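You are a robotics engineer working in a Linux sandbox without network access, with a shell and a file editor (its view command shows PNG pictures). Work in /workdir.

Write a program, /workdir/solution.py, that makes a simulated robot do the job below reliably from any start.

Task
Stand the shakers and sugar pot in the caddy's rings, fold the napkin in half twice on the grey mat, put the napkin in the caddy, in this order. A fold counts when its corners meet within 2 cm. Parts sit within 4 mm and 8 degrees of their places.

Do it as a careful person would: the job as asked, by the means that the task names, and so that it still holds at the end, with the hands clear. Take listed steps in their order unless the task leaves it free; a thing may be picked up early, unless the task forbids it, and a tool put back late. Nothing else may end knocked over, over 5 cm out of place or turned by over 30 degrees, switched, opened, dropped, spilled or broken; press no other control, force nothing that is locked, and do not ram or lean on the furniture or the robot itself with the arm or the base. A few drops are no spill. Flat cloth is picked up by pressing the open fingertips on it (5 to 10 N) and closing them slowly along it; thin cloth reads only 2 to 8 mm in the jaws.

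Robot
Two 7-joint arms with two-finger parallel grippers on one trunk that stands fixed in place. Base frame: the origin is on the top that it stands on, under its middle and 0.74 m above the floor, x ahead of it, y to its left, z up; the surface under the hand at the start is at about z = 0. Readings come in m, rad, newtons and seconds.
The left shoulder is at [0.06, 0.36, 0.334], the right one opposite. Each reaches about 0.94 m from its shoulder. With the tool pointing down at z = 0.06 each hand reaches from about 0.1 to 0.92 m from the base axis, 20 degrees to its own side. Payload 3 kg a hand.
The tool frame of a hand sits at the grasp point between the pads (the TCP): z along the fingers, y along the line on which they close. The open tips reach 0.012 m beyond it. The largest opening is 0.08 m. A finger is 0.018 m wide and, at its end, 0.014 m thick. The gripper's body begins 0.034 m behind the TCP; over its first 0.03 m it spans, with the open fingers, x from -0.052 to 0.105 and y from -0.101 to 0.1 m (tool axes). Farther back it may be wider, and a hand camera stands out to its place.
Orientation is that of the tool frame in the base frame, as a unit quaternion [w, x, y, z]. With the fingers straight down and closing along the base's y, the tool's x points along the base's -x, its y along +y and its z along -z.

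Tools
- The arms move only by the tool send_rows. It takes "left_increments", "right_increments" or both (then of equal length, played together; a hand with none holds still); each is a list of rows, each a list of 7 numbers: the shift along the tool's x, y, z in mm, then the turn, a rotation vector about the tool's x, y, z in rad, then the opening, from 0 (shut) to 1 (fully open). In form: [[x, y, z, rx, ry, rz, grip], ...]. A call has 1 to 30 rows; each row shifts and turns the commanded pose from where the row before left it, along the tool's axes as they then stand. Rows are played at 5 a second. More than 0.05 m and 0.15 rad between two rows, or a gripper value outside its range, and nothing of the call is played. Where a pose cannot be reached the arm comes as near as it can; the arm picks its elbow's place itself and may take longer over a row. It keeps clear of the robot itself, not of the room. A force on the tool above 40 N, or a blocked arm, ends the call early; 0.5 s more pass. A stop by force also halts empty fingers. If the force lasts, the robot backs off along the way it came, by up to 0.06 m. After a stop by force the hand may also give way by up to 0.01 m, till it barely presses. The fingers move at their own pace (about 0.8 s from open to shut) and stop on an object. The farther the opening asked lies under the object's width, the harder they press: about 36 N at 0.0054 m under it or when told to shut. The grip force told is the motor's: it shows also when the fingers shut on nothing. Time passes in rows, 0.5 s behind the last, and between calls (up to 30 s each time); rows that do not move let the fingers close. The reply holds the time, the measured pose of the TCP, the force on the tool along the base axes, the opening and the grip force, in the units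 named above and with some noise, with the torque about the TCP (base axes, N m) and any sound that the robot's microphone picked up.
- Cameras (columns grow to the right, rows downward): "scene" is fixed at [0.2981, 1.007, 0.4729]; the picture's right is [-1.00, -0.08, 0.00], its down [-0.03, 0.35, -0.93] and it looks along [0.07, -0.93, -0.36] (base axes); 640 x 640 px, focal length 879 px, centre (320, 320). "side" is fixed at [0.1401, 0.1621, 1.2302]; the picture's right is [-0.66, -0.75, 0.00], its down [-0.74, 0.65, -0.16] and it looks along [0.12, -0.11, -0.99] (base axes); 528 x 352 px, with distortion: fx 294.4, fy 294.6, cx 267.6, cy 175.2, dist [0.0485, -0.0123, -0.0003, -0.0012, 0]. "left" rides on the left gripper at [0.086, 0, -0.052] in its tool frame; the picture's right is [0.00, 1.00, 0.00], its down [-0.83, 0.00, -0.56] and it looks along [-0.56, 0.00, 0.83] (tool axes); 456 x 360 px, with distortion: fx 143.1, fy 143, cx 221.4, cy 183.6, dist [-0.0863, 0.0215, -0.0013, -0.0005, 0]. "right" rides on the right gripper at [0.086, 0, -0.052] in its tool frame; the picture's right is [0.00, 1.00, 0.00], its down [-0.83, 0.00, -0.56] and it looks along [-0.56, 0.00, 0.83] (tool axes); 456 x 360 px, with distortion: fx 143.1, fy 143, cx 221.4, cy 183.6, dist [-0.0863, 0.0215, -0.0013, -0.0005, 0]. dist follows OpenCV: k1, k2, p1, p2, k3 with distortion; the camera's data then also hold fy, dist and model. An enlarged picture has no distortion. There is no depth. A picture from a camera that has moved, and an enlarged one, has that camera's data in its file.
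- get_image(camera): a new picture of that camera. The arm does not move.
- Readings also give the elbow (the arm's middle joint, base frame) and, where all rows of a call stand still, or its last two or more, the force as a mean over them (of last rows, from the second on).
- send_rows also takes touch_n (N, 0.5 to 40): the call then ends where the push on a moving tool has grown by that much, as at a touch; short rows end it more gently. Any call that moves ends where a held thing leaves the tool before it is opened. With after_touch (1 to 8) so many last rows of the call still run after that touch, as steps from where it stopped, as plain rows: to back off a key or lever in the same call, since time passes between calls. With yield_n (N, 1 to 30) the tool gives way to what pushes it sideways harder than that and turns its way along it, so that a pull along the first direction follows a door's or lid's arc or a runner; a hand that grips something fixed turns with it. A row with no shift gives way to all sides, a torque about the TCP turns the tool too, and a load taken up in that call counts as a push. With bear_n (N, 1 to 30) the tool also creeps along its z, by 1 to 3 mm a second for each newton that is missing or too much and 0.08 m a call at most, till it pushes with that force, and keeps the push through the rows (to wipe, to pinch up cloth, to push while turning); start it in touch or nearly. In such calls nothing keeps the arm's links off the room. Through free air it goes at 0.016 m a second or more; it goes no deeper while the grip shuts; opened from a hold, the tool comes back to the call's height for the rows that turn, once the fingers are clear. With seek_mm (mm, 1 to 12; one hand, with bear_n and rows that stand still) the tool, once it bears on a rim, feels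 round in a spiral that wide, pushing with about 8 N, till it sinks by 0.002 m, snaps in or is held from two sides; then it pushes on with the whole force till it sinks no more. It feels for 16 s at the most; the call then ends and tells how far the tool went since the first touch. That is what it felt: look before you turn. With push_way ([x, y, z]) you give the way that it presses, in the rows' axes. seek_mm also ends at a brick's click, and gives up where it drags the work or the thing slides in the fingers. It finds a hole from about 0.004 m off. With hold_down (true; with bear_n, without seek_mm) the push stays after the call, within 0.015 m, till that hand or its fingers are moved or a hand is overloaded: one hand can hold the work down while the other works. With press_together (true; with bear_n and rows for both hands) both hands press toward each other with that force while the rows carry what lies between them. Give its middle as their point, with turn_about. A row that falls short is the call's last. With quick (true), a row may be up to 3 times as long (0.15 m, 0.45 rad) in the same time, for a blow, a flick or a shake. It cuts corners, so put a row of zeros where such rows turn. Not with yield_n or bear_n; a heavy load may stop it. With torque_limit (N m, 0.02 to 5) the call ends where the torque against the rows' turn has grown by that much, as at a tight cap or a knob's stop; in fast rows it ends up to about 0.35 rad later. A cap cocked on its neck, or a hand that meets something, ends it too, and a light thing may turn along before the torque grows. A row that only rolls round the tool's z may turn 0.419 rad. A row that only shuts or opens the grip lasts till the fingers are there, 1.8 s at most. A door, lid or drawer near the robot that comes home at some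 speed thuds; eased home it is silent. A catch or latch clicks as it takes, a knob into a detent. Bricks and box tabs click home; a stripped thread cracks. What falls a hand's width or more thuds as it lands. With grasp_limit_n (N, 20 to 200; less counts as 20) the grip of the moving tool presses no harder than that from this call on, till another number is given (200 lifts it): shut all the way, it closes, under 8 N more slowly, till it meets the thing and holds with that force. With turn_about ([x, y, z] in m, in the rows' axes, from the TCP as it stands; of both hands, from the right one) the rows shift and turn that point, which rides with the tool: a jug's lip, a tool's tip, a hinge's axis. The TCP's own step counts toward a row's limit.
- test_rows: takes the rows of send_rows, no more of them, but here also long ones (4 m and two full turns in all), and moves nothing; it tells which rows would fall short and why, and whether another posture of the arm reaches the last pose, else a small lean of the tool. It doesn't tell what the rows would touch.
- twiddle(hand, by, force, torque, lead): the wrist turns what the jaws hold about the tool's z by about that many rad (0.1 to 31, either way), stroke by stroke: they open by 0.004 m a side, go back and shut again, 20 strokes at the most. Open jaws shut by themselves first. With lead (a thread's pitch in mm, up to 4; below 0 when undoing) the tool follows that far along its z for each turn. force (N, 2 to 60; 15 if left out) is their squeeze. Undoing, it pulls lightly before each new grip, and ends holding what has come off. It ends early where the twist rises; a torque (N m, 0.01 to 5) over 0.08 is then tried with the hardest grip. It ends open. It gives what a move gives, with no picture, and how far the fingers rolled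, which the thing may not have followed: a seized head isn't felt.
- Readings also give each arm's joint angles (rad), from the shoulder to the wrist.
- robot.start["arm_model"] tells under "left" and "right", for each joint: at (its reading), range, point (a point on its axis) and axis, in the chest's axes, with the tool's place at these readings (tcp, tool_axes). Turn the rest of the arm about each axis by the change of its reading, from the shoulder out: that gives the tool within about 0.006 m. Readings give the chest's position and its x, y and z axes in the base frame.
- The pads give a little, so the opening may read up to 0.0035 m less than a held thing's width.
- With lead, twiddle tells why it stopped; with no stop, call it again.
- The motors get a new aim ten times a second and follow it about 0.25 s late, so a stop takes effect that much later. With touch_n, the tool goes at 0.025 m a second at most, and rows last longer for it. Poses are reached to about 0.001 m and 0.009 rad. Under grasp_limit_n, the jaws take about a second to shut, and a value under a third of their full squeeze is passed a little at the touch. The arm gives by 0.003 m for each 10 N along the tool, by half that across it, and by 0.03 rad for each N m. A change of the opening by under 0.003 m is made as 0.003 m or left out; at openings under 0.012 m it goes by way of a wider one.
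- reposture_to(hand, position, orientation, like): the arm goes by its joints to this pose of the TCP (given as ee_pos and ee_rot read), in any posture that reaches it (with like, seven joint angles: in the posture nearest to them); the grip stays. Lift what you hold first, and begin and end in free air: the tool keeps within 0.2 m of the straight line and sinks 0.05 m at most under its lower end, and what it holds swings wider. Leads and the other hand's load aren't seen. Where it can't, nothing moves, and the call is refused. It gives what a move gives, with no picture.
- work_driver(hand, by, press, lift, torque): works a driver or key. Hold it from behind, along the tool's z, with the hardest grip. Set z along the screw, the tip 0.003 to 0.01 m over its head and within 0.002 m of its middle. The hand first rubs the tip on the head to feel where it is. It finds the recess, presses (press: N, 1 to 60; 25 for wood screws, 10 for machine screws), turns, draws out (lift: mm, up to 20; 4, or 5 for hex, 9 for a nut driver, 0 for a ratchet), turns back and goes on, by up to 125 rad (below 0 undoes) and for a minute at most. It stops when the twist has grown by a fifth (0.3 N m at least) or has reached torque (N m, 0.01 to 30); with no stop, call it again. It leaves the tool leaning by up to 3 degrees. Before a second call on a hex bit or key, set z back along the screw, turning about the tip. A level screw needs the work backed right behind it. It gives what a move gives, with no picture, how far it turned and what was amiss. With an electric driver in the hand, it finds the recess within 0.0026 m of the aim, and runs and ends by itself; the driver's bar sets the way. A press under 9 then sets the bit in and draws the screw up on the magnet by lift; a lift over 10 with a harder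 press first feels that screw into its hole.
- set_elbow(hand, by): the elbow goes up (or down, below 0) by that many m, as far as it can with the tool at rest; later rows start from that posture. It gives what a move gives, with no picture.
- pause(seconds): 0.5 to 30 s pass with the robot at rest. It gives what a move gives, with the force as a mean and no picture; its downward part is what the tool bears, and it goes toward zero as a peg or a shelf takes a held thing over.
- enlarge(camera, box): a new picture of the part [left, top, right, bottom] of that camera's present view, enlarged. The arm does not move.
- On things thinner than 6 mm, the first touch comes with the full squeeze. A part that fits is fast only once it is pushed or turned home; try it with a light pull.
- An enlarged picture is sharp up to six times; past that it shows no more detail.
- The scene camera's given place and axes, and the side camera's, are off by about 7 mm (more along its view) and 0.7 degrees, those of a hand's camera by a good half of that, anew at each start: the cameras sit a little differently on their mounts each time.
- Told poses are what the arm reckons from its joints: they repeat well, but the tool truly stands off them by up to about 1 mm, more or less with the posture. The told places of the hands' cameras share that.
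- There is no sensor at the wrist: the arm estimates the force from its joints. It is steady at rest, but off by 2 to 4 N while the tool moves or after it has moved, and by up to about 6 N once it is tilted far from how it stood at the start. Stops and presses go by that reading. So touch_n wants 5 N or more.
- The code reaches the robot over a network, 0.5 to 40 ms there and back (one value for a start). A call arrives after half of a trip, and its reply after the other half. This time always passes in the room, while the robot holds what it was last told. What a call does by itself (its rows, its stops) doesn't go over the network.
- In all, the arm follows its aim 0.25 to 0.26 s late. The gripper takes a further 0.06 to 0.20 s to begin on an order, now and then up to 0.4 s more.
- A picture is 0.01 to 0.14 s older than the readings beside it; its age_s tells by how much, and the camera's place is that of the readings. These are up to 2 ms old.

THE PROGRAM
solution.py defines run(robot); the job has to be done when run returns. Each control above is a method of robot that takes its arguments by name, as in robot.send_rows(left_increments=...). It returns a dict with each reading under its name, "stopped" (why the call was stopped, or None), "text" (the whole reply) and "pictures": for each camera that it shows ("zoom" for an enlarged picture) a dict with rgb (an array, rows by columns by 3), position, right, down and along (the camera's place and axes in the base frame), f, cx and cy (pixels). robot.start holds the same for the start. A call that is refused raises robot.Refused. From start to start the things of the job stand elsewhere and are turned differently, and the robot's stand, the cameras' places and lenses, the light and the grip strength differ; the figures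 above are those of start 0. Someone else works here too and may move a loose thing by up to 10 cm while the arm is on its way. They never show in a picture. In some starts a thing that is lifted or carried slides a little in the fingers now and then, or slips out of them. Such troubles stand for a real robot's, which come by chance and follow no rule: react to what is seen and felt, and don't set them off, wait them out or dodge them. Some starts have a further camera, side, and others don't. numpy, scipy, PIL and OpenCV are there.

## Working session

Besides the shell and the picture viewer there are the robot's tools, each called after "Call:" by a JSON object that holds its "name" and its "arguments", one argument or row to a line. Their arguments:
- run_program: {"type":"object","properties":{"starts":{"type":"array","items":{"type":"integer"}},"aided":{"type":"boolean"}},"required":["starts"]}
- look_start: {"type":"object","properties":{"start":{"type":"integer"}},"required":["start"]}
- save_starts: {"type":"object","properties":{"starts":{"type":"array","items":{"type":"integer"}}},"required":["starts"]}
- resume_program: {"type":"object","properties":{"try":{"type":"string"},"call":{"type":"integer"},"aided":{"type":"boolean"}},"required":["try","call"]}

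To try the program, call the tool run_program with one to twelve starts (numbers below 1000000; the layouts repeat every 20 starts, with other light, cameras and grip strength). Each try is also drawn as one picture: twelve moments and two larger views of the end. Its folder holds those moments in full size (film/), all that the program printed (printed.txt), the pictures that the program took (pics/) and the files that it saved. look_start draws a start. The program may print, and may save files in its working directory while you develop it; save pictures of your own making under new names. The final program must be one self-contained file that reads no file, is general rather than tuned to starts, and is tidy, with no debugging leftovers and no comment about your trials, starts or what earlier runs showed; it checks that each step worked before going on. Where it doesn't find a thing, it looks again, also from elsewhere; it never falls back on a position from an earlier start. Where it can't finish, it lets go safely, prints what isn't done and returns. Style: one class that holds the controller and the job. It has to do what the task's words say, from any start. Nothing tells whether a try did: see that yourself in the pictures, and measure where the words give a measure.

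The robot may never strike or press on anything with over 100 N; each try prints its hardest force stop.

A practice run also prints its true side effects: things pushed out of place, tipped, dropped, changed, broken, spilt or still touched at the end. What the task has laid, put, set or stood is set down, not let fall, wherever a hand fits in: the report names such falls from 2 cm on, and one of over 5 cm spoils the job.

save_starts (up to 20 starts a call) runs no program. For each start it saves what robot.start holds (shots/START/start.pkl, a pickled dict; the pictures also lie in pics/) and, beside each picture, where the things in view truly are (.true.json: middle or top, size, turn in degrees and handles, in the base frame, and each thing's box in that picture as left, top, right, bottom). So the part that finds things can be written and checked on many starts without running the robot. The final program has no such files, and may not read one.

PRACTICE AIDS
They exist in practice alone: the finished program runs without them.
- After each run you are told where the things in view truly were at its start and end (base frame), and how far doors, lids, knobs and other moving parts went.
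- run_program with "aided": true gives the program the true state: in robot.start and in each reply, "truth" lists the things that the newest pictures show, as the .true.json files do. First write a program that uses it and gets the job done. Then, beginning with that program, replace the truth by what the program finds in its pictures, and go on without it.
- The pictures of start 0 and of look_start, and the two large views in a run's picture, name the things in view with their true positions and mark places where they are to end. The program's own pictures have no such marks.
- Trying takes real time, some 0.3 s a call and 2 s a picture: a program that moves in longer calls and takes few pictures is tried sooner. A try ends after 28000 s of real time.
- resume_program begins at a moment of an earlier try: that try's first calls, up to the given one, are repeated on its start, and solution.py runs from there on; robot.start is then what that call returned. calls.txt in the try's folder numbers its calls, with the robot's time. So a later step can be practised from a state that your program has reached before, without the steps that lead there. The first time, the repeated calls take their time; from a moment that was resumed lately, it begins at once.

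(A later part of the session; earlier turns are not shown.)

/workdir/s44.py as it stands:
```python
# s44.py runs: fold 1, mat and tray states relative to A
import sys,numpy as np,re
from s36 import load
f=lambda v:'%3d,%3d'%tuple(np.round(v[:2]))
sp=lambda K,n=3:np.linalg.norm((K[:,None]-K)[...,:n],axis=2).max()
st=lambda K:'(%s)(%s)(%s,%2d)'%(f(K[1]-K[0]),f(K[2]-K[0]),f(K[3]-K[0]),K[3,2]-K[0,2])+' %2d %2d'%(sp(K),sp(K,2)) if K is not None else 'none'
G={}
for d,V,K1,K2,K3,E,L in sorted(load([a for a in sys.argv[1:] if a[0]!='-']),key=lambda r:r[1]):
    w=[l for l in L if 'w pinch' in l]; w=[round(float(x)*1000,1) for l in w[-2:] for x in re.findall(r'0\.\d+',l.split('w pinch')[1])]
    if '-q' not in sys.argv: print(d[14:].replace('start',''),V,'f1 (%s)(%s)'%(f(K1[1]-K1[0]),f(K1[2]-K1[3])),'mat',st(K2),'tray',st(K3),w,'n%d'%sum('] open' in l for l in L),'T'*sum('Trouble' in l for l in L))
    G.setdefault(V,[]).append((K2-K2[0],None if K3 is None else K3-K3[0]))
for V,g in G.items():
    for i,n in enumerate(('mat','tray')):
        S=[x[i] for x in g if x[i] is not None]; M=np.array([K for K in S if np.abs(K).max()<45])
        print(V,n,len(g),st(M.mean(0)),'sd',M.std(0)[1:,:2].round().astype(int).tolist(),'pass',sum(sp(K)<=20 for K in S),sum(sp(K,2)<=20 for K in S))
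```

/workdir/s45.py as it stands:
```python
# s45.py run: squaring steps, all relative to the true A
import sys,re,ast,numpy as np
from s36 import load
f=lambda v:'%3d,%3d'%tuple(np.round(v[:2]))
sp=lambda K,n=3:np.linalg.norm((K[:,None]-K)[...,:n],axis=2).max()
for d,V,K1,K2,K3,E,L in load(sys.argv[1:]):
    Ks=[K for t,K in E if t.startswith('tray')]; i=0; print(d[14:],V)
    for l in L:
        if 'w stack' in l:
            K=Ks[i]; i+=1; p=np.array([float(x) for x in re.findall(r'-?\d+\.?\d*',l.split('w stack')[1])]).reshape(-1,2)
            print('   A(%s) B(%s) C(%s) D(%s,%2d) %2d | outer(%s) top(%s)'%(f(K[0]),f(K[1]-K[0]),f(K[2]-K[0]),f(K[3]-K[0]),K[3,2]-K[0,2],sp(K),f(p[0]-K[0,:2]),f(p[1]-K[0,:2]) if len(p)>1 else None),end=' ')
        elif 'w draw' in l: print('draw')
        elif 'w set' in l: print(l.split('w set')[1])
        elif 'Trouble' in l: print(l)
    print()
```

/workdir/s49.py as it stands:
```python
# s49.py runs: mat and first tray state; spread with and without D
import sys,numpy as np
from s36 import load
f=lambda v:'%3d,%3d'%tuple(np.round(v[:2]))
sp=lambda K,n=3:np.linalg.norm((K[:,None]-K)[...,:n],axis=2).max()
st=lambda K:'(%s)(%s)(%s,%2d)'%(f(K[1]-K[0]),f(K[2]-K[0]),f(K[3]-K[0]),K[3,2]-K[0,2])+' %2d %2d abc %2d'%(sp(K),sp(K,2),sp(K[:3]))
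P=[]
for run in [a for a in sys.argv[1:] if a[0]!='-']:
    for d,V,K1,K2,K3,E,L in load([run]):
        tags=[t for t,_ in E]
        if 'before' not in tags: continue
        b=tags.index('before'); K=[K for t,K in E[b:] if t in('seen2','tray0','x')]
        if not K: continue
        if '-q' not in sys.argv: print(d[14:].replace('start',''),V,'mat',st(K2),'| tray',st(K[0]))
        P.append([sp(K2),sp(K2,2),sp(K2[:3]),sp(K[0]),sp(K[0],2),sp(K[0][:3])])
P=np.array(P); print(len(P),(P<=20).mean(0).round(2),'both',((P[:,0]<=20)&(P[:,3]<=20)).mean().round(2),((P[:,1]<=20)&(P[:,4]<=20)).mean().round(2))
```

```bash
cd /workdir; python3 s44.py 150; python3 s45.py 150; python3 s49.py 150
```

```text
150_88 0 f1 (  4,  4)(  0, -5) mat (  2,  8)( -8,  3)(  7,  4,11) 17 15 tray (  1, 13)(-12,  9)(  0, 12, 4) 15 15 [8.3, 3.4, 2.9] n28 
150_89 0 f1 (  4,  3)( -1, -6) mat (  3,  5)( -7, -4)(  7, -4, 3) 14 14 tray (  2,  9)(-10,  3)( -2,  9, 6) 14 13 [10.6, 3.6, 4.4] n28 
150_90 0 f1 (  5,  4)(  1, -5) mat (  4,  7)( -4,  1)(  8,  2,11) 13 12 tray (  1,  9)( -9,  4)(  0,  9, 7) 11 11 [7.6, 3.2, 4.1] n28 
150_91 0 f1 (  4,  4)(  3, -3) mat (  4,  5)( -9,  2)( 10,  1, 8) 19 19 tray (  1,  8)(-14, 10)( 37, 20,-13) 52 51 [9.0, 2.9, 2.5] n30 
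150_92 0 f1 (  5,  4)(  1, -4) mat (  4,  7)( -2,  3)(  9,  4,10) 14 11 tray ( -1, 11)(-11, 10)( -2, 11, 5) 15 14 [9.0, 3.1, 3.1] n28 T
150_93 0 f1 ( 10,  4)(-11,-18) mat (  4,  2)(-13, 18)(-13, 23, 0) 27 27 tray (  3,  0)(-12,  3)( -7,  7, 6) 16 15 [6.7, 2.2, 3.2] n35 
150_94 0 f1 (  2,  4)(  1, -6) mat (  1,  7)( -5,  0)(  6,  2,10) 11 11 tray ( -1, 10)(-11, 11)(  2, 11, 2) 15 15 [9.5, 3.3, 3.4] n27 
150_95 0 f1 (  3,  4)( -1, -8) mat (  1,  8)( -5,  2)(  6,  7,12) 15 12 tray (  1, 13)(-17, 21)( -6, 13, 0) 27 27 [3.1, 4.7, 3.1] n28 
150_96 0 f1 (  5,  4)(  1, -4) mat (  3,  6)( -5,  2)(  5,  2, 4) 10 10 tray (  3,  9)( -2,  7)(  9,  8, 4) 12 12 [7.6, 3.4, 3.4] n26 
150_97 0 f1 (  1,  7)(  0, -9) mat (  0, 12)( -7,  0)(  4,  4, 4) 15 13 tray ( -4, 15)(-10,  0)(  2, -5, 1) 20 20 [2.7, 7.6, 2.9] n28 
150_98 0 f1 (  3,  5)( -1, -9) mat (  2,  7)( -3, -3)(  8,  3,12) 14 12 tray (  1,  9)( -2, -3)(  5,  6,10) 13 12 [8.7, 3.6, 3.6] n28 
150_99 0 f1 (  4,  3)(  1, -4) mat (  2,  4)(-24,  1)( -4,  0, 9) 26 26 tray (  0,  9)(-20, -6)(-16,  2, 8) 25 25 [9.0, 2.7, 3.9] n28 
0 mat 12 (  2,  6)( -8,  2)(  4,  4, 7) 12 12 sd [[1, 2], [6, 5], [6, 6]] pass 10 10
0 tray 12 (  1, 10)(-11,  6)(  2,  9, 3) 13 12 sd [[2, 4], [5, 7], [12, 6]] pass 8 8
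150_start88 0
   A(501, 34) B(  2, 12) C( -8,  7) D( 10, 10, 7) 18 | outer( -9,  1) top(  9, 10)  [-10.  -3.]
   A(501, 33) B(  1, 13) C(-12,  9) D(  0, 12, 4) 15 | outer(-12,  2) top( -3, 10) 
150_start89 0
   A(510, 36) B(  2,  9) C(-10,  3) D(  7,  3, 4) 17 | outer(-13,  0) top(  5,  1)  [-10.   7.]
   A(510, 36) B(  2,  9) C(-10,  3) D( -2,  9, 6) 14 | outer(-13,  0) top( -3,  7) 
150_start90 0
   A(506, 37) B(  1,  9) C( -9,  4) D(  6,  6, 5) 15 | outer( -9,  1) top(  6,  6)  [-7.  2.]
   A(506, 37) B(  1,  9) C( -9,  4) D(  0,  9, 7) 11 | outer( -9,  1) top(  0, 10) 
150_start91 0
   A(523, 14) B(  1,  8) C(-15, 10) D( 10, 16,-11) 26 | outer(-20,  4) top(-19,  9)  [7. 2.]
   A(523, 14) B(  1,  8) C(-15, 10) D( 16, 16,-11) 31 | outer(-20,  4) top(-19,  9)  [7. 2.]
   A(523, 14) B(  1,  8) C(-14, 10) D( 22, 17,-11) 37 | outer(-19,  4) top(-18,  8)  [8. 3.]
   A(523, 14) B(  1,  8) C(-14, 10) D( 30, 19,-12) 45 | outer(-19,  4) top(-18, 10)  [8. 1.]

150_start92 0
[118 241s] Trouble: stopped in row 4 (left hand): the force on the tool passed its limit at 40 N (the readings are from after the stop); the commanded pose is now the measured one
   A(506, 34) B( -1, 11) C(-11, 10) D(  2, 11, 4) 15 | outer(-11,  2) top(  4, 11)  [-6. -3.]
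   A(506, 34) B( -1, 11) C(-11, 10) D( -2, 11, 5) 15 | outer(-11,  2) top(  0, 11) 
150_start93 0
   A(469,-21) B(  0,  4) C(-20, 15) D(-22, 27, 0) 34 | outer(-23, -1) top(-20, 27)  [  5. -21.]
   A(470,-26) B(  3,  0) C(-13,  3) D(-16, 11, 4) 22 | outer(-18, -2) top(-19,  9)  [10. -4.]
   A(470,-26) B(  3,  0) C(-12,  3) D( -7,  7, 6) 16 | outer(-17, -2) top( -5,  6) 
150_start94 0
   A(497, 40) B( -1, 10) C(-11, 11) D(  2, 11, 2) 15 | outer(-12,  0) top(  0,  8) 
150_start95 0
   A(509, 25) B(  1, 12) C(-15, 23) D( -6, 28,-2) 28 | outer(-17,  0) top( -5, 26)  [ -4. -19.]
   A(509, 24) B(  1, 13) C(-17, 21) D( -6, 13, 0) 27 | outer(-19,  0) top( -7, 11) 
150_start96 0
   A(488, 45) B(  3,  9) C( -2,  7) D( 11,  3, 3) 13 | outer( -1,  2) top(  9,  1)  [-3.  7.]
   A(488, 45) B(  3,  9) C( -2,  7) D(  9,  8, 4) 12 | outer( -2,  2) top(  8,  6) 
150_start97 0
   A(513, 33) B( -4, 18) C(-14, 12) D( -4, 13,-6) 20 | outer(-16, -1) top(-11, 30)  [  3. -24.]
   A(514, 30) B( -4, 15) C(-10,  0) D(  2, -5, 1) 20 | outer(-14, -6) top( -6,  6) 
150_start98 0
   A(507, 37) B(  1,  9) C( -2, -3) D( 14,  4, 9) 17 | outer( -2, -3) top( 15,  3)  [-10.   1.]
   A(507, 37) B(  1,  9) C( -2, -3) D(  5,  6,10) 13 | outer( -2, -3) top(  6,  6) 
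150_start99 0
   A(532, 32) B(  1,  9) C(-20, -6) D(  1, -3, 8) 25 | outer(-22, -4) top(  3,  0)  [-18.   3.]
   A(532, 32) B(  0,  9) C(-20, -6) D(-16,  2, 8) 25 | outer(-23, -5) top(-15,  3) 
150_88 0 mat (  2,  8)( -8,  3)(  7,  4,11) 17 15 abc 11 | tray (  2, 12)( -8,  7)( 10, 10, 7) 18 18 abc 12
150_89 0 mat (  3,  5)( -7, -4)(  7, -4, 3) 14 14 abc 14 | tray (  2,  9)(-10,  3)(  7,  3, 4) 17 17 abc 15
150_90 0 mat (  4,  7)( -4,  1)(  8,  2,11) 13 12 abc 12 | tray (  1,  9)( -9,  4)(  6,  6, 5) 15 15 abc 11
150_91 0 mat (  4,  5)( -9,  2)( 10,  1, 8) 19 19 abc 13 | tray (  1,  8)(-15, 10)( 10, 16,-11) 26 25 abc 24
150_92 0 mat (  4,  7)( -2,  3)(  9,  4,10) 14 11 abc 10 | tray ( -1, 11)(-11, 10)(  2, 11, 4) 15 14 abc 15
150_93 0 mat (  4,  2)(-13, 18)(-13, 23, 0) 27 27 abc 24 | tray (  0,  4)(-20, 15)(-22, 27, 0) 34 34 abc 26
150_94 0 mat (  1,  7)( -5,  0)(  6,  2,10) 11 11 abc 11 | tray ( -1, 10)(-11, 11)(  2, 11, 2) 15 15 abc 15
150_95 0 mat (  1,  8)( -5,  2)(  6,  7,12) 15 12 abc 11 | tray (  1, 12)(-15, 23)( -6, 28,-2) 28 28 abc 27
150_96 0 mat (  3,  6)( -5,  2)(  5,  2, 4) 10 10 abc 10 | tray (  3,  9)( -2,  7)( 11,  3, 3) 13 13 abc  9
150_97 0 mat (  0, 12)( -7,  0)(  4,  4, 4) 15 13 abc 15 | tray ( -4, 18)(-14, 12)( -4, 13,-6) 20 18 abc 20
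150_98 0 mat (  2,  7)( -3, -3)(  8,  3,12) 14 12 abc 12 | tray (  1,  9)( -2, -3)( 14,  4, 9) 17 17 abc 13
150_99 0 mat (  2,  4)(-24,  1)( -4,  0, 9) 26 26 abc 26 | tray (  1,  9)(-20, -6)(  1, -3, 8) 25 25 abc 25
12 [0.83 0.83 0.83 0.58 0.67 0.58] both 0.58 0.67
```

```bash
cd /workdir; cat src/80_napkin.py
```

```text
    # ------------------------------------------------------------ handling cloth

    def on_mat(self, ahead, from_left):
        """The place on the mat that lies so far ahead of its middle and so far in from its left edge."""
        return in_frame(self.mat, (ahead, self.mat[4] / 2 - from_left))

    def lane(self, far, ahead):
        """A place for the napkin's middle line, far in from the mat's left edge and at least so far from the trunk."""
        return self.on_mat(max(0.02, ahead - self.mat[0]), far)

    def lane_end(self):
        """How far in from the mat's left edge both hands can go together."""
        return min(0.315, self.on_mat(0.0, 0.0)[1] - self.shoulder["right"][1] - 0.03)

    def cloth_in(self, view, z):
        return outline_of(view, hide_caddy(view, cloth_mask(view), self.caddy), z)

    def see_napkin(self):
        """The outline of the whole napkin, from above."""
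        self.park("left")
        centres = [self.on_mat(-0.1, -0.1), self.on_mat(0.02, 0.2), self.caddy[:2], self.on_mat(-0.05, -0.25),
                   self.on_mat(0.02, 0.38)]
        for centre in centres if self.napkin is None else [self.napkin] + centres:
            for half in (0.27, 0.33):
                stand = np.clip(centre, self.on_mat(-0.03, 0.33), [self.on_mat(0.1, 0.0)[0], self.caddy[1]])
                view = self.look_from_above("right", centre, half, stand - centre + [0.05, 0.0], top=0.02)
                z = LAYER * 2 ** self.folds
                outline = self.cloth_in(view, z)
                if outline is None or area_of(outline) < 0.08 * NAPKIN ** 2:
                    break
                pixels, centre = project(view, at(outline, z)), outline.mean(0)
                if pixels.min() > 3 and np.all(pixels.max(0) < np.array(view["rgb"].shape[1::-1]) - 4):
                    self.napkin = centre
                    trueK(self, "seen%d" % self.folds, False)  #D
                    return outline
        raise RuntimeError("the napkin wasn't found")

    def edge_grip(self, hand, corner, way, backs, pitches=(0.0, 0.25, -0.2), margin=MARGIN):
        """A grip beside a corner, on the edge that leaves it anticlockwise (way 1) or clockwise (-1); None if none.

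        The back of the hand faces along that edge (back 1) or the other way (-1).
        """
        along, inward = turned(corner.inward, -way * np.pi / 4), turned(corner.inward, way * np.pi / 4)
        if corner.point[1] < self.on_mat(0.0, self.mat[4] - 0.04)[1]:
            return None
        for pitch, run_up, back in product(pitches, (RUN_UP, 0.014, 0.008), backs):
            grip = Grip(corner.point + margin * along + FLAP * inward, inward, along,
                        pointing_down(heading(back * along), pitch), FLAP, margin, FLAP + run_up)
            position, rotation, opening = astride(grip, z=0.004)
            points = position + rotation.apply(hand_points(opening))
            own, other = (length(position[:2] - self.shoulder[side][:2]) for side in (hand, OTHER[hand]))
            if (own > 0.37 and other > 0.26 and self.reaches(hand, position, rotation)
                    and clearance(points, self.posts(None), self.fence()) > 0.003):
                return grip
        return None

    def way_to(self, hand, grip):
        """Poses from where the hand is to above a grip; the turning is done a little short of it."""
        position, rotation, opening = astride(grip, z=0.07)
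        return [(*pose, opening) for pose in self.route(hand, self.pose(hand), (position - [0.015, 0.0, 0.0], rotation),
                                                        CLEAR_HEIGHT)]

    def approach(self, grips):
        """Ways to above some grips, taken together or one hand first, after which the arms can pinch; None if none."""
        for waiting in (None, *grips) if len(grips) > 1 else (None,):
            wait = [(None,)] * (3 if waiting else 0)
            ways = {hand: wait + self.way_to(hand, grip) if hand == waiting else self.way_to(hand, grip) + wait
                    for hand, grip in grips.items()}
            if self.feasible({hand: ways[hand] + [astride(grip), (at(grip.place, 0.12),)]
                              for hand, grip in grips.items()}):
                return ways
        return None

    def hover(self, grips):
        self.move(self.approach(grips) or {hand: self.way_to(hand, grip) for hand, grip in grips.items()})

    def aim(self, grips, layers):
        """Hover over grips and fit them to the napkin's edges as the hands see them from there."""
        self.hover(grips)
        aimed = {}
        for hand, grip in grips.items():
            view = self.look(hand, shifted(grip, -grip.flap / 2).place, 0.03 + max(grip.flap, grip.margin))
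            z = LAYER * (1 + layers) / 2
            side = edge_offset(view, shifted(grip, -0.008, -grip.margin).place, -grip.along, z)
            inside = max(0.0, 0.012 - grip.margin - (side or 0.0))
            front = edge_offset(view, shifted(grip, -grip.flap, inside).place, -grip.inward, z)
            print("aim", hand, front, side)  #D
            if front is None or (side is None and grip.margin < FOLD_MARGIN):
                raise RuntimeError("the napkin isn't where it was")
            outside = (view["eye"][:2] - grip.place) @ grip.along < 0
            aimed[hand] = shifted(grip, -front, -(side or 0.0) * outside)
        trueK(self, "aimed", False); print("w aim", *[(shifted(g, -g.flap, -g.margin).place * 1000).round() for g in aimed.values()])  #D
        return aimed

    def pinch(self, grips, layers=1):
        """Pick up the cloth from above some grips; a hand that misses it tries again farther in."""
        for hand in grips:
            self.bend_wrist(hand)
        for deeper in (0.0, 0.012):
            missing = {hand: shifted(grip, deeper)._replace(flap=grip.flap + deeper, gap=grip.gap + deeper)
                       for hand, grip in grips.items() if not self.holds_cloth(hand)}
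            if missing:
                self.close_on(missing, layers)
                grips = {**grips, **missing}
        self.held = list(grips)
        self.check_hold()
        return grips

    def bend_wrist(self, hand):
        """Swing the elbow out if the wrist is nearly straight: like that the arm can't tell how hard it presses."""
        if abs(self.reading[hand + "_joint angles"][5]) < 0.3:
            self.reading = self.robot.set_elbow(hand=hand, by=-0.05)

    def close_on(self, grips, layers):
        """Press the open fingertips down and bring the outer one slowly to the inner one."""
        down, left = [(1.0, z) for z in (0.04, 0.03, 0.02, 0.008, 0.003, 0.0, 0.0, 0.0)], 1.0
        rows = round(max(grip.gap for grip in grips.values()) / 0.0045)
        for _ in range(3):
            closing = [(part, 0.0) for part in np.linspace(left, 0, 2 + int(rows * left))[1:]]
            if self.attempt(self.move, {hand: [astride(grip, layers, *station) for station in down + closing]
                                        for hand, grip in grips.items()}, grasp_limit_n=200):
                break
            down, left = [], min(1.0, max(self.width(hand) / grip.gap for hand, grip in grips.items()))
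        print("press", [(self.position(hand)[2], self.reading[hand + "_ft_force"][2], self.reading[hand + "_joint angles"][5]) for hand in grips])  #D
        self.opening.update(dict.fromkeys(grips, 0.0))
        self.attempt(self.move, {hand: [(self.position(hand) + z * UP,) for z in (0.006, 0.014)] for hand in grips})
        print("w pinch", [self.width(hand) for hand in grips]); print("tcp", [self.position(h).tolist() for h in HANDS])  #D

    def holds_cloth(self, hand):
        return self.opening[hand] == 0 and self.width(hand) > 0.0006

    def check_hold(self):
        if not all(self.holds_cloth(hand) for hand in self.held):
            raise RuntimeError("the napkin isn't in the fingers")

    def carry(self, grips, stations, step=0.015):
        """Take the hands through stations, each the arguments of a waypoint relative to their grips."""
        self.move({hand: [waypoint(grip, *station) for station in stations] for hand, grip in grips.items()}, step)
        self.check_hold()

    def drop_edge(self, grips, layers):
        """Set the held edge down at the grips, on top of some layers, let it go, smooth it and lift the hands."""
        floor = LAYER * layers
        self.carry(grips, ((0.0, floor + 0.007), (0.0, floor + 0.002)))
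        trueK(self, "laid")  #D
        self.held = []
        self.carry(grips, [(0.005, floor + 0.002, 0.01), *[(0.011, floor + 0.003, 0.026)] * 2,
                           (0.011, floor + 0.035, 0.026)], 0.02)
        if layers == 4: trueK(self, "let")  #D
        self.smooth({hand: shifted(grip, grip.flap) for hand, grip in grips.items()}, layers)
        self.lift_hands(grips)
        if layers == 4: trueK(self, "smoothed")  #D
        for hand, grip in sorted(grips.items(), reverse=True):
            if grip.margin > 0.03:
                self.smooth_corner(hand, grip, layers)

    def smooth_corner(self, hand, grip, layers):
        """Stroke out the corner beside the place of a grip."""
        outward = unit(grip.inward - grip.along)
        yaw = yaw_of(grip.rotation) + wrap(heading(outward) - heading(grip.inward))
        corner = grip._replace(place=shifted(grip, grip.flap, -grip.margin).place, inward=outward,
                               rotation=pointing_down(yaw))
        if hand == "left":
            self.park("right")
        above = waypoint(corner, -STROKE, 0.08)
        self.move({hand: [(at(above[0], 0.14), corner.rotation), above]})
        self.bend_wrist(hand)
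        self.smooth({hand: corner}, layers)
        self.lift_hands([hand])

    def smooth(self, grips, layers):
        """Pin the cloth with one fingertip, a stroke short of the grips, and stroke it out to them with the other."""
        down = [(-STROKE, LAYER * layers + z, 0.0) for z in (0.035, 0.035, 0.02, 0.008, 0.003)]
        stroke = [(opening / 2 - STROKE, SQUASHED * layers + 0.00025, opening, 0.0055)
                  for opening in (0.0, *np.linspace(0.0, FULL_OPENING, 12), FULL_OPENING)]
        self.attempt(self.carry, grips, down + stroke, 0.02)

    def lay_edge(self, grips):
        """Make the next fold: bring the held edge down on the free one in an arc, and leave it there."""
        print("w at", *[(shifted(g, g.flap, -g.margin).place * 1000).round() for g in grips.values()])  #D
        layers = 2 * 2 ** self.folds
        grips = {hand: shifted(grip, *ALLOWANCES[self.folds][hand]) for hand, grip in grips.items()}
        self.carry(grips, [(-short, LAYER * layers + z) for short, z in LANDINGS[self.folds]])
        self.folds += 1
        self.drop_edge(grips, layers)

    def lift_hands(self, hands):
        """Lift hands from the cloth; the left one backs out from under the right arm as it rises."""
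        ways = {"left": ((0.0, 0.0, 0.035), (0.0, 0.02, 0.06), (0.0, 0.13, 0.17)),
                "right": ((0.0, 0.0, 0.035), (0.0, 0.0, 0.08), (-0.02, 0.0, 0.2))}
        self.move({hand: [(at(self.position(hand)[:2] + (x, y), max(z, self.position(hand)[2])),)
                          for x, y, z in ways[hand]] for hand in hands})

    # ------------------------------------------------------------ spreading the napkin

    def novelty(self, point):
        return -0.35 * sum(length(point - place) < 0.04 for place in self.tried)

    def slide_across(self, corners):
        """Press the shut fingertips on a corner and slide the napkin by it to the other side of the mat."""
        beside = self.napkin[1] > self.on_mat(0.0, 0.0)[1]
        goals = [self.on_mat(0.535 - self.mat[0], 0.4), self.on_mat(-0.04, 0.42), self.on_mat(0.1, 0.1), self.on_mat(-0.08, 0.08)]
        goal = max(goals, key=lambda place: length(place - self.napkin))
        for corner in sorted(corners, key=lambda c: c.inward @ unit(goal - c.point) - c.merit - self.novelty(c.point)):
            for hand, way in ((hand, way) for hand in HANDS[::-1] for way in ((-1,) if beside else (-1, 1))):
                grip = self.edge_grip(hand, corner, way, (1, -1), margin=SLIDE_MARGIN)
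                if grip and self.reaches(hand, at(goal, 0.02), grip.rotation):
                    self.tried.append(corner.point)
                    self.park(OTHER[hand])
                    self.hover({hand: grip})
                    self.bend_wrist(hand)
                    grip = shifted(grip, -0.015)
                    self.carry({hand: grip}, [(0.0, z) for z in (0.06, 0.06, 0.04, 0.02, 0.008, 0.003, 0.0005, 0.0005)], 0.045)
                    way = [grip.place + (goal - grip.place) * [part ** 2, part] for part in np.linspace(0.2, 1, 5)]
                    self.move({hand: [waypoint(grip._replace(place=place), 0.0, 0.0005) for place in way]}, 0.02)
                    self.napkin, self.tried = goal - 0.2 * unit(goal - grip.place), []
                    self.lift_hands([hand])
                    return
        raise RuntimeError("no corner of the napkin can be reached")

    def corner_pair(self, corners, rim, flat):
        """The two corners likeliest to be neighbours, and grips for both hands at them; None if there are none."""
        pairs = []
        for first in corners:
            for second in corners:
                span = length(second.point - first.point)
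                way = 1 if (second.index - first.index) % rim < rim / 2 else -1
                if 0.21 < span < NAPKIN + 0.035 and unit(second.point - first.point) @ unit([1.0, -1.0]) > -0.35:
                    margin = FOLD_MARGIN if flat else MARGIN
                    apart = np.interp(span - 2 * margin, (0.194, 0.254), (0.2, 0.0))
                    grips = {"left": self.edge_grip("left", first, way, (1,), (-apart, 0.0, 0.25), margin),
                             "right": self.edge_grip("right", second, -way, (-1,), (apart, 0.25, -0.2), margin)}
                    merit = sum(corner.merit + self.novelty(corner.point) * (not flat) for corner in (first, second))
                    if all(grips.values()):
                        pairs.append((merit + 3 * min(span, NAPKIN) + (second.point - first.point)[0] / span,
                                      [first.point, second.point], grips))
        pairs.sort(key=lambda pair: -pair[0])
        return next((pair[1:] for pair in pairs if self.approach(pair[-1])), None)

    def stretch(self, grips):
        """Press the shut fingertips on two corners and draw them apart, which opens pleats between them."""
        grips = {hand: shifted(grip, 0.012 - grip.flap, 0.008 - grip.margin) for hand, grip in grips.items()}
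        slack = NAPKIN - 0.01 - length(grips["right"].place - grips["left"].place)
        pressed = SQUASHED - 0.001
        self.hover(grips)
        self.move({hand: [waypoint(grip, 0.0, z) for z in (0.05, 0.05, 0.04, 0.02, 0.008, 0.003, pressed, pressed)]
                   + [waypoint(shifted(grip, -0.4 * part * slack, -part * share * slack), 0.0, pressed)
                      for part in np.linspace(0, 1, 9)]
                   for (hand, grip), share in zip(grips.items(), (0.3, 0.7))})
        self.lift_hands(grips)

    def swing(self, stations, *arguments, **options):
        """Take both hands through stations: their middle, height, span from left to right hand, and lean apart."""
        def pose(side, middle, z, span, lean):
            if lean is None:
                return at(middle + side * span / 2, z), None
            pitch = lean * (side < 0) * np.interp(middle[1] - self.shoulder["right"][1], (0.07, 0.22), (0.8, 0.0))
            pitch += side * np.interp(length(span), (0.21, 0.29), (0.22, 0.0))
            return (at(middle + side * span / 2, z),
                    leaning(pointing_down(heading(span), pitch), lean * (0.85 - 0.15 * side), -side * left_of(span)))

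        self.move({hand: [pose(side, *station) for station in stations] for hand, side in zip(HANDS, (-1, 1))},
                  *arguments, **options)
        self.check_hold()

    def span(self):
        return (self.position("right") - self.position("left"))[:2]

    def as_held(self, grips):
        """Grips of a long edge, moved to where the upright hands now hold it."""
        along = unit(self.span())
        return {hand: grip._replace(place=self.position(hand)[:2], inward=-left_of(along), along=way * along,
                                    rotation=self.rotation(hand)) for (hand, grip), way in zip(grips.items(), (1, -1))}

    def hang(self, grips):
        """Lift the napkin by two pinched corners and pull it taut over the mat's left edge. Returns the hands' span."""
        across, start = direction(self.mat[2]), self.lane(0.02, 0.412)
        span, full = grips["right"].place - grips["left"].place, NAPKIN - sum(grip.margin for grip in grips.values())
        middle, width = grips["left"].place + span / 2, min(length(span), full - 0.009) - 0.003
        aside = middle + [0.0, max(0.0, start[1] - 0.07 - grips["left"].place[1])]
        self.swing([(middle, max(0.05, self.position("left")[2]), span, None), (aside, 0.17, span, 0.15),
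                    ((aside + start) / 2, 0.28, width * unit(unit(span) + across), 0.4),
                    (start, 0.37, width * across, 0.4)], 0.035)
        for _ in range(2):
            if length(self.span()) < full - 0.008:
                self.swing([(start, 0.37, (full + 0.016) * across, None)], touch_n=5)
        print("w span", self.span(), [self.reading[hand + "_ft_force"] for hand in HANDS])  #D
        return (length(self.span()) - 0.004) * across

    def lay_out(self, grips, span):
        """Lay the hanging napkin out over the mat from left to right, which turns it over, and let go."""
        end, ahead = self.lane_end() + 0.02, 0.29 + length(span) / 2
        self.swing([(self.lane(far, ahead), z, span, lean) for far, z, lean in (*UNFURL, (end - 0.025, 0.05, 0.0))], 0.03)
        self.napkin, self.turns = self.lane(0.2, ahead), self.turns + 1
        grips = {hand: shifted(grip, 0.025) for hand, grip in self.as_held(grips).items()}
        self.tried = [shifted(grip, grip.flap, -grip.margin).place for grip in grips.values()]
        self.drop_edge(grips, 1)

    # ------------------------------------------------------------ folding

    def corners_near(self, expected, reach, half):
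        """The ends of the napkin's free edge, each as the hand on its side sees it; None for one that doesn't lie well."""
        along, found = unit(expected[1] - expected[0]), []
        for hand, place, side in zip(HANDS, expected, (-1, 1)):
            outline = self.cloth_in(self.look(hand, place, half), 0.007)
            corners = [corner for corner in ([] if outline is None else corners_of(outline))
                       if length(corner.point - place) < reach and corner.inward @ (left_of(along) - side * along) > 1.0]
            print("w free", hand, (place * 1000).round(), [((c.point * 1000).round(), round(c.merit, 2)) for c in corners])  #D
            best = max(corners, key=lambda corner: corner.merit, default=None)
            found.append(best if best and best.merit > 0.2 else None)
        trueK(self, "mid", False)  #D
        return found

    def fold_over(self, grips):
        """Trail the spread napkin toward the mat's left edge by the held edge, and lay that on the free one.

        Returns False, with the edge still held, if the free one doesn't lie straight.
        """
        far, span = self.lane_end(), length(self.span()) * direction(self.mat[2])
        self.swing([((self.position("left") + self.position("right"))[:2] / 2, 0.06, self.span(), None)]
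                   + [(self.lane(far - back, 0.39), z, span, 0.0) for back, z in DRAPE], 0.02)
        middle = self.lane(far - 0.07, 0.39)
        free = self.corners_near([middle + side * unit(span) * NAPKIN / 2 for side in (-1, 1)], 0.07, 0.11)
        if not all(free) or length(free[1].point - free[0].point) < NAPKIN * (0.92 if self.turns < TURNS else 0.85):
            return False
        ends = [corner.point for corner in free]
        self.napkin = np.mean(ends, 0) + NAPKIN / 4 * left_of(unit(span))
        self.lay_edge(over_edge(self.as_held(grips), ends))
        return True

    def fold_once(self, outline):
        """Bring the napkin a stage nearer to its first fold: onto the mat, spread out, or folded."""
        corners = corners_of(outline)
        share = area_of(outline) / NAPKIN ** 2
        ready = is_flat(corners, share) and is_askew(outline) if self.turns < TURNS else share > 0.85
        print("open", round(share, 2), ready, is_flat(corners, share), [((c.point * 1000).round().astype(int).tolist(), round(c.merit, 2)) for c in corners])  #D
        pair = self.corner_pair(corners, len(outline), ready) if share > 0.33 else None
        if pair is None:
            return self.slide_across(corners)
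        points, grips = pair
        self.stretched = not self.stretched and share > 0.6 and length(points[1] - points[0]) < NAPKIN - 0.025
        if self.stretched:
            return self.stretch(grips)
        self.tried += points
        if ready and grips["left"].inward[1] < -0.8:
            keep(self)  #D
            grips = self.pinch(self.aim(grips, 1))
            trueK(self, "held")  #D
            if self.fold_over(grips):
                return
        else:
            self.hover(grips)
            grips = self.pinch(grips)
        self.lay_out(grips, self.hang(grips))

    def fold_again(self, corners):
        """Fold the far end of the halved napkin onto its near end, after drawing that away from the trunk."""
        grips = self.pinch(back_to_back(self.aim(far_edge_grips(corners), 2)), 2)
        trueK(self, "held")  #D
        right = grips["right"]
        top = right.place[0] - min(self.fence() - 0.11, 0.6)
        expected = corners[0] - ((corners[0] - right.place) @ right.inward - top - 0.2) * right.inward
        self.carry(grips, [(0.0, 0.02)] + [(top + ahead, z) for ahead, z in RAISING])
        corner = self.near_corner(right, expected, 0.07)
        trueK(self, "mid", False)  #D
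        if corner is None:
            raise RuntimeError("the near end of the napkin doesn't lie well")
        self.napkin = corner + NAPKIN / 4 * (right.along - right.inward)
        self.lay_edge(moved(grips, corner - shifted(right, right.flap, -right.margin).place))

    def near_corner(self, grip, expected, reach):
        """The near right corner of the halved napkin, seen past the right hand's grip; None if it isn't within reach."""
        outline = self.cloth_in(self.look("right", expected, 0.04 + reach), 0.005)
        corner = None if outline is None else corner_toward(outline, grip.inward - grip.along)
        return None if corner is None or length(corner - expected) > reach else corner

    def put_in_caddy(self, corners):
        """Pinch all layers at the napkin's closed edge and trail it low over the tray's wall."""
        self.park("right")
        self.hover({"left": spine_grip(corners)})
        view = self.look("left", corners.mean(0), 0.13)
        outline = self.cloth_in(view, 4 * LAYER)
        print("aim4", None if outline is None else ((quadrangle(outline) - corners) * 1000).round().tolist())  #D
        if outline is None or length(quadrangle(outline)[2:].mean(0) - corners[2:].mean(0)) > 0.02:
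            raise RuntimeError("the napkin isn't where it was")
        grip = self.pinch({"left": spine_grip(corners)}, 4)["left"]
        self.look("left", grip.place, 0.09)  #D
        trueK(self, "held", False)  #D
        end = grip._replace(place=in_frame(self.caddy, (0.016, 0.098 - grip.flap)),
                            inward=-left_of(direction(self.caddy[2])), rotation=pointing_down(self.caddy[2]))
        before = waypoint(end, 0.241, TRAIL)
        self.move({"left": [waypoint(grip, -0.01, 0.025), (at((grip.place + before[0][:2]) / 2, TRAIL),), before]}, 0.012)
        self.check_hold()
        self.napkin = self.caddy[:2]
        trueK(self, "before")  #D
        self.carry({"left": end}, OVER_RIM, 0.01)
        trueK(self, "laid")  #D
        self.undo_pinch(end, CADDY_FLOOR)

    def undo_pinch(self, grip, floor):
        """Let go of the folded napkin by the reverse of the stroke that gathered it."""
        self.held, wide = [], grip.flap - 0.003
        self.attempt(self.carry, {"left": grip}, [(-part * wide / 2, floor + 4 * SQUASHED - 0.002, part * wide)
                                                  for part in (0.0, *np.linspace(0, 1, 12), 1.0)])
        self.move({"left": [(self.position("left") + z * UP,) for z in (0.01, 0.03, 0.1)]}, 0.02)

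    def in_caddy(self, outline):
        """Whether an outline is that of the folded napkin, lying within the tray's walls."""
        box = bounding_box(outline)
        reach = np.abs(self.in_tray_frame(outline)).max()
        print("tray", box, reach, area_of(outline) / NAPKIN ** 2)  #D
        return reach < TRAY_HALF + 0.003 and area_of(outline) > max(0.14 * NAPKIN ** 2, 0.75 * box[3] * box[4])

    def in_tray_frame(self, points):
        return turned(points - self.caddy[:2], -self.caddy[2])

    def see_corners(self, outer):
        """Look closely at the napkin's corners in the tray. Returns the outermost and the top one, in its frame."""
        inward, corner = direction(self.caddy[2] + np.pi / 4), in_frame(self.caddy, outer)
        self.travel("right", at(corner + 0.086 * inward, 0.105), pointing_down(heading(inward)), FULL_OPENING, 0.105)
        outline = self.cloth_in(self.look("right", corner + 0.015 * inward, 0.05, 0.02), CADDY_FLOOR + 0.003)
        if outline is None:
            raise RuntimeError("the napkin isn't where it was")
        self.move({"right": [(at(corner - 0.014 * inward, 0.105),)]})
        outer = outer_corner(self.in_tray_frame(outline))
        return outer, top_corner(self.look("right", corner + 0.015 * inward, 0.05, 0.02), self.caddy, outer)

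    def nudge(self, place, shift):
        """Press the shut fingertips on the napkin at a place in the tray, and draw its upper layers along."""
        place = np.maximum(place, NUDGE_BOUNDS - np.minimum(shift, 0))
        grip = Grip(in_frame(self.caddy, place), unit(turned(shift, self.caddy[2])), None,
                    pointing_down(self.caddy[2] + np.pi), 0.0, 0.0, 0.0)
        pressed, far = CADDY_FLOOR + 0.0012, length(shift)
        self.travel("right", *waypoint(grip, 0.0, 0.05), height=0.105)
        self.bend_wrist("right")
        self.carry({"right": grip}, [(0.0, pressed + z) for z in (0.03, 0.02, 0.012, 0.006, 0.002, 0.0, 0.0)]
                   + [(part * far, pressed) for part in (0.25, 0.5, 0.75, 1.0, 1.0, 1.0)]
                   + [(far, pressed + z) for z in (0.003, 0.01, 0.03, 0.07)], 0.02)

    def square_up(self, outline):
        """Draw the top corner back onto the others, if the way over the tray's wall has shifted it."""
        outer = outer_corner(self.in_tray_frame(outline))
        for _ in range(NUDGES):
            outer, top = self.see_corners(outer)
            trueK(self, "tray%d" % _, False); print("w stack", (in_frame(self.caddy, outer) * 1000).round(), top is not None and (in_frame(self.caddy, top) * 1000).round())  #D
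            if top is None or length(outer + TOP_INSET - top) < 0.006:
                return
            miss = outer + TOP_INSET - top
            print("w set", (miss * 1000).round())  #D
            self.nudge(top + (0.024 if miss[1] < -0.005 else 0.045), miss * min(1.0, 0.025 / length(miss)))

    def release_cloth(self):
        """After a trouble: bring down what is still held of the napkin, let it go and take the hands away."""
        holding, self.held = [hand for hand in HANDS if self.holds_cloth(hand) and hand in self.held], []
        if holding:
            self.attempt(self.move, {hand: [(at(self.position(hand), 0.04),)] for hand in holding}, touch_n=12)
            self.attempt(self.set_opening, dict.fromkeys(holding, 0.03))
        low = [hand for hand in HANDS if self.position(hand)[2] < CLEAR_HEIGHT - 0.01]
        if low:
            self.attempt(self.lift_hands, low)
        self.park_both()

    def serve_napkin(self):
        for _ in range(ROUNDS):
            try:
                outline = self.see_napkin()
                if self.folds == 2 and self.in_caddy(outline):
                    if self.squared:
                        return
                    self.squared = True
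                    self.square_up(outline)
                    continue
                if self.folds == 1 and not is_folded(outline, 1):
                    self.folds = 0
                keep(self)  #D
                if self.folds == 0:
                    self.fold_once(outline)
                elif self.folds == 1:
                    self.fold_again(quadrangle(outline))
                else:
                    self.put_in_caddy(quadrangle(outline))
            except (RuntimeError, self.robot.Refused) as trouble:
                print(f"Trouble: {trouble}")
                self.release_cloth()
        raise RuntimeError("the napkin isn't folded and in the caddy")

    # ------------------------------------------------------------ the job

    def do(self):
        try:
            self.find_workplace()
            self.stand_things()
            self.serve_napkin()
        except (RuntimeError, self.robot.Refused) as trouble:
            print(f"Not done: {trouble}")
        self.park_both()
```

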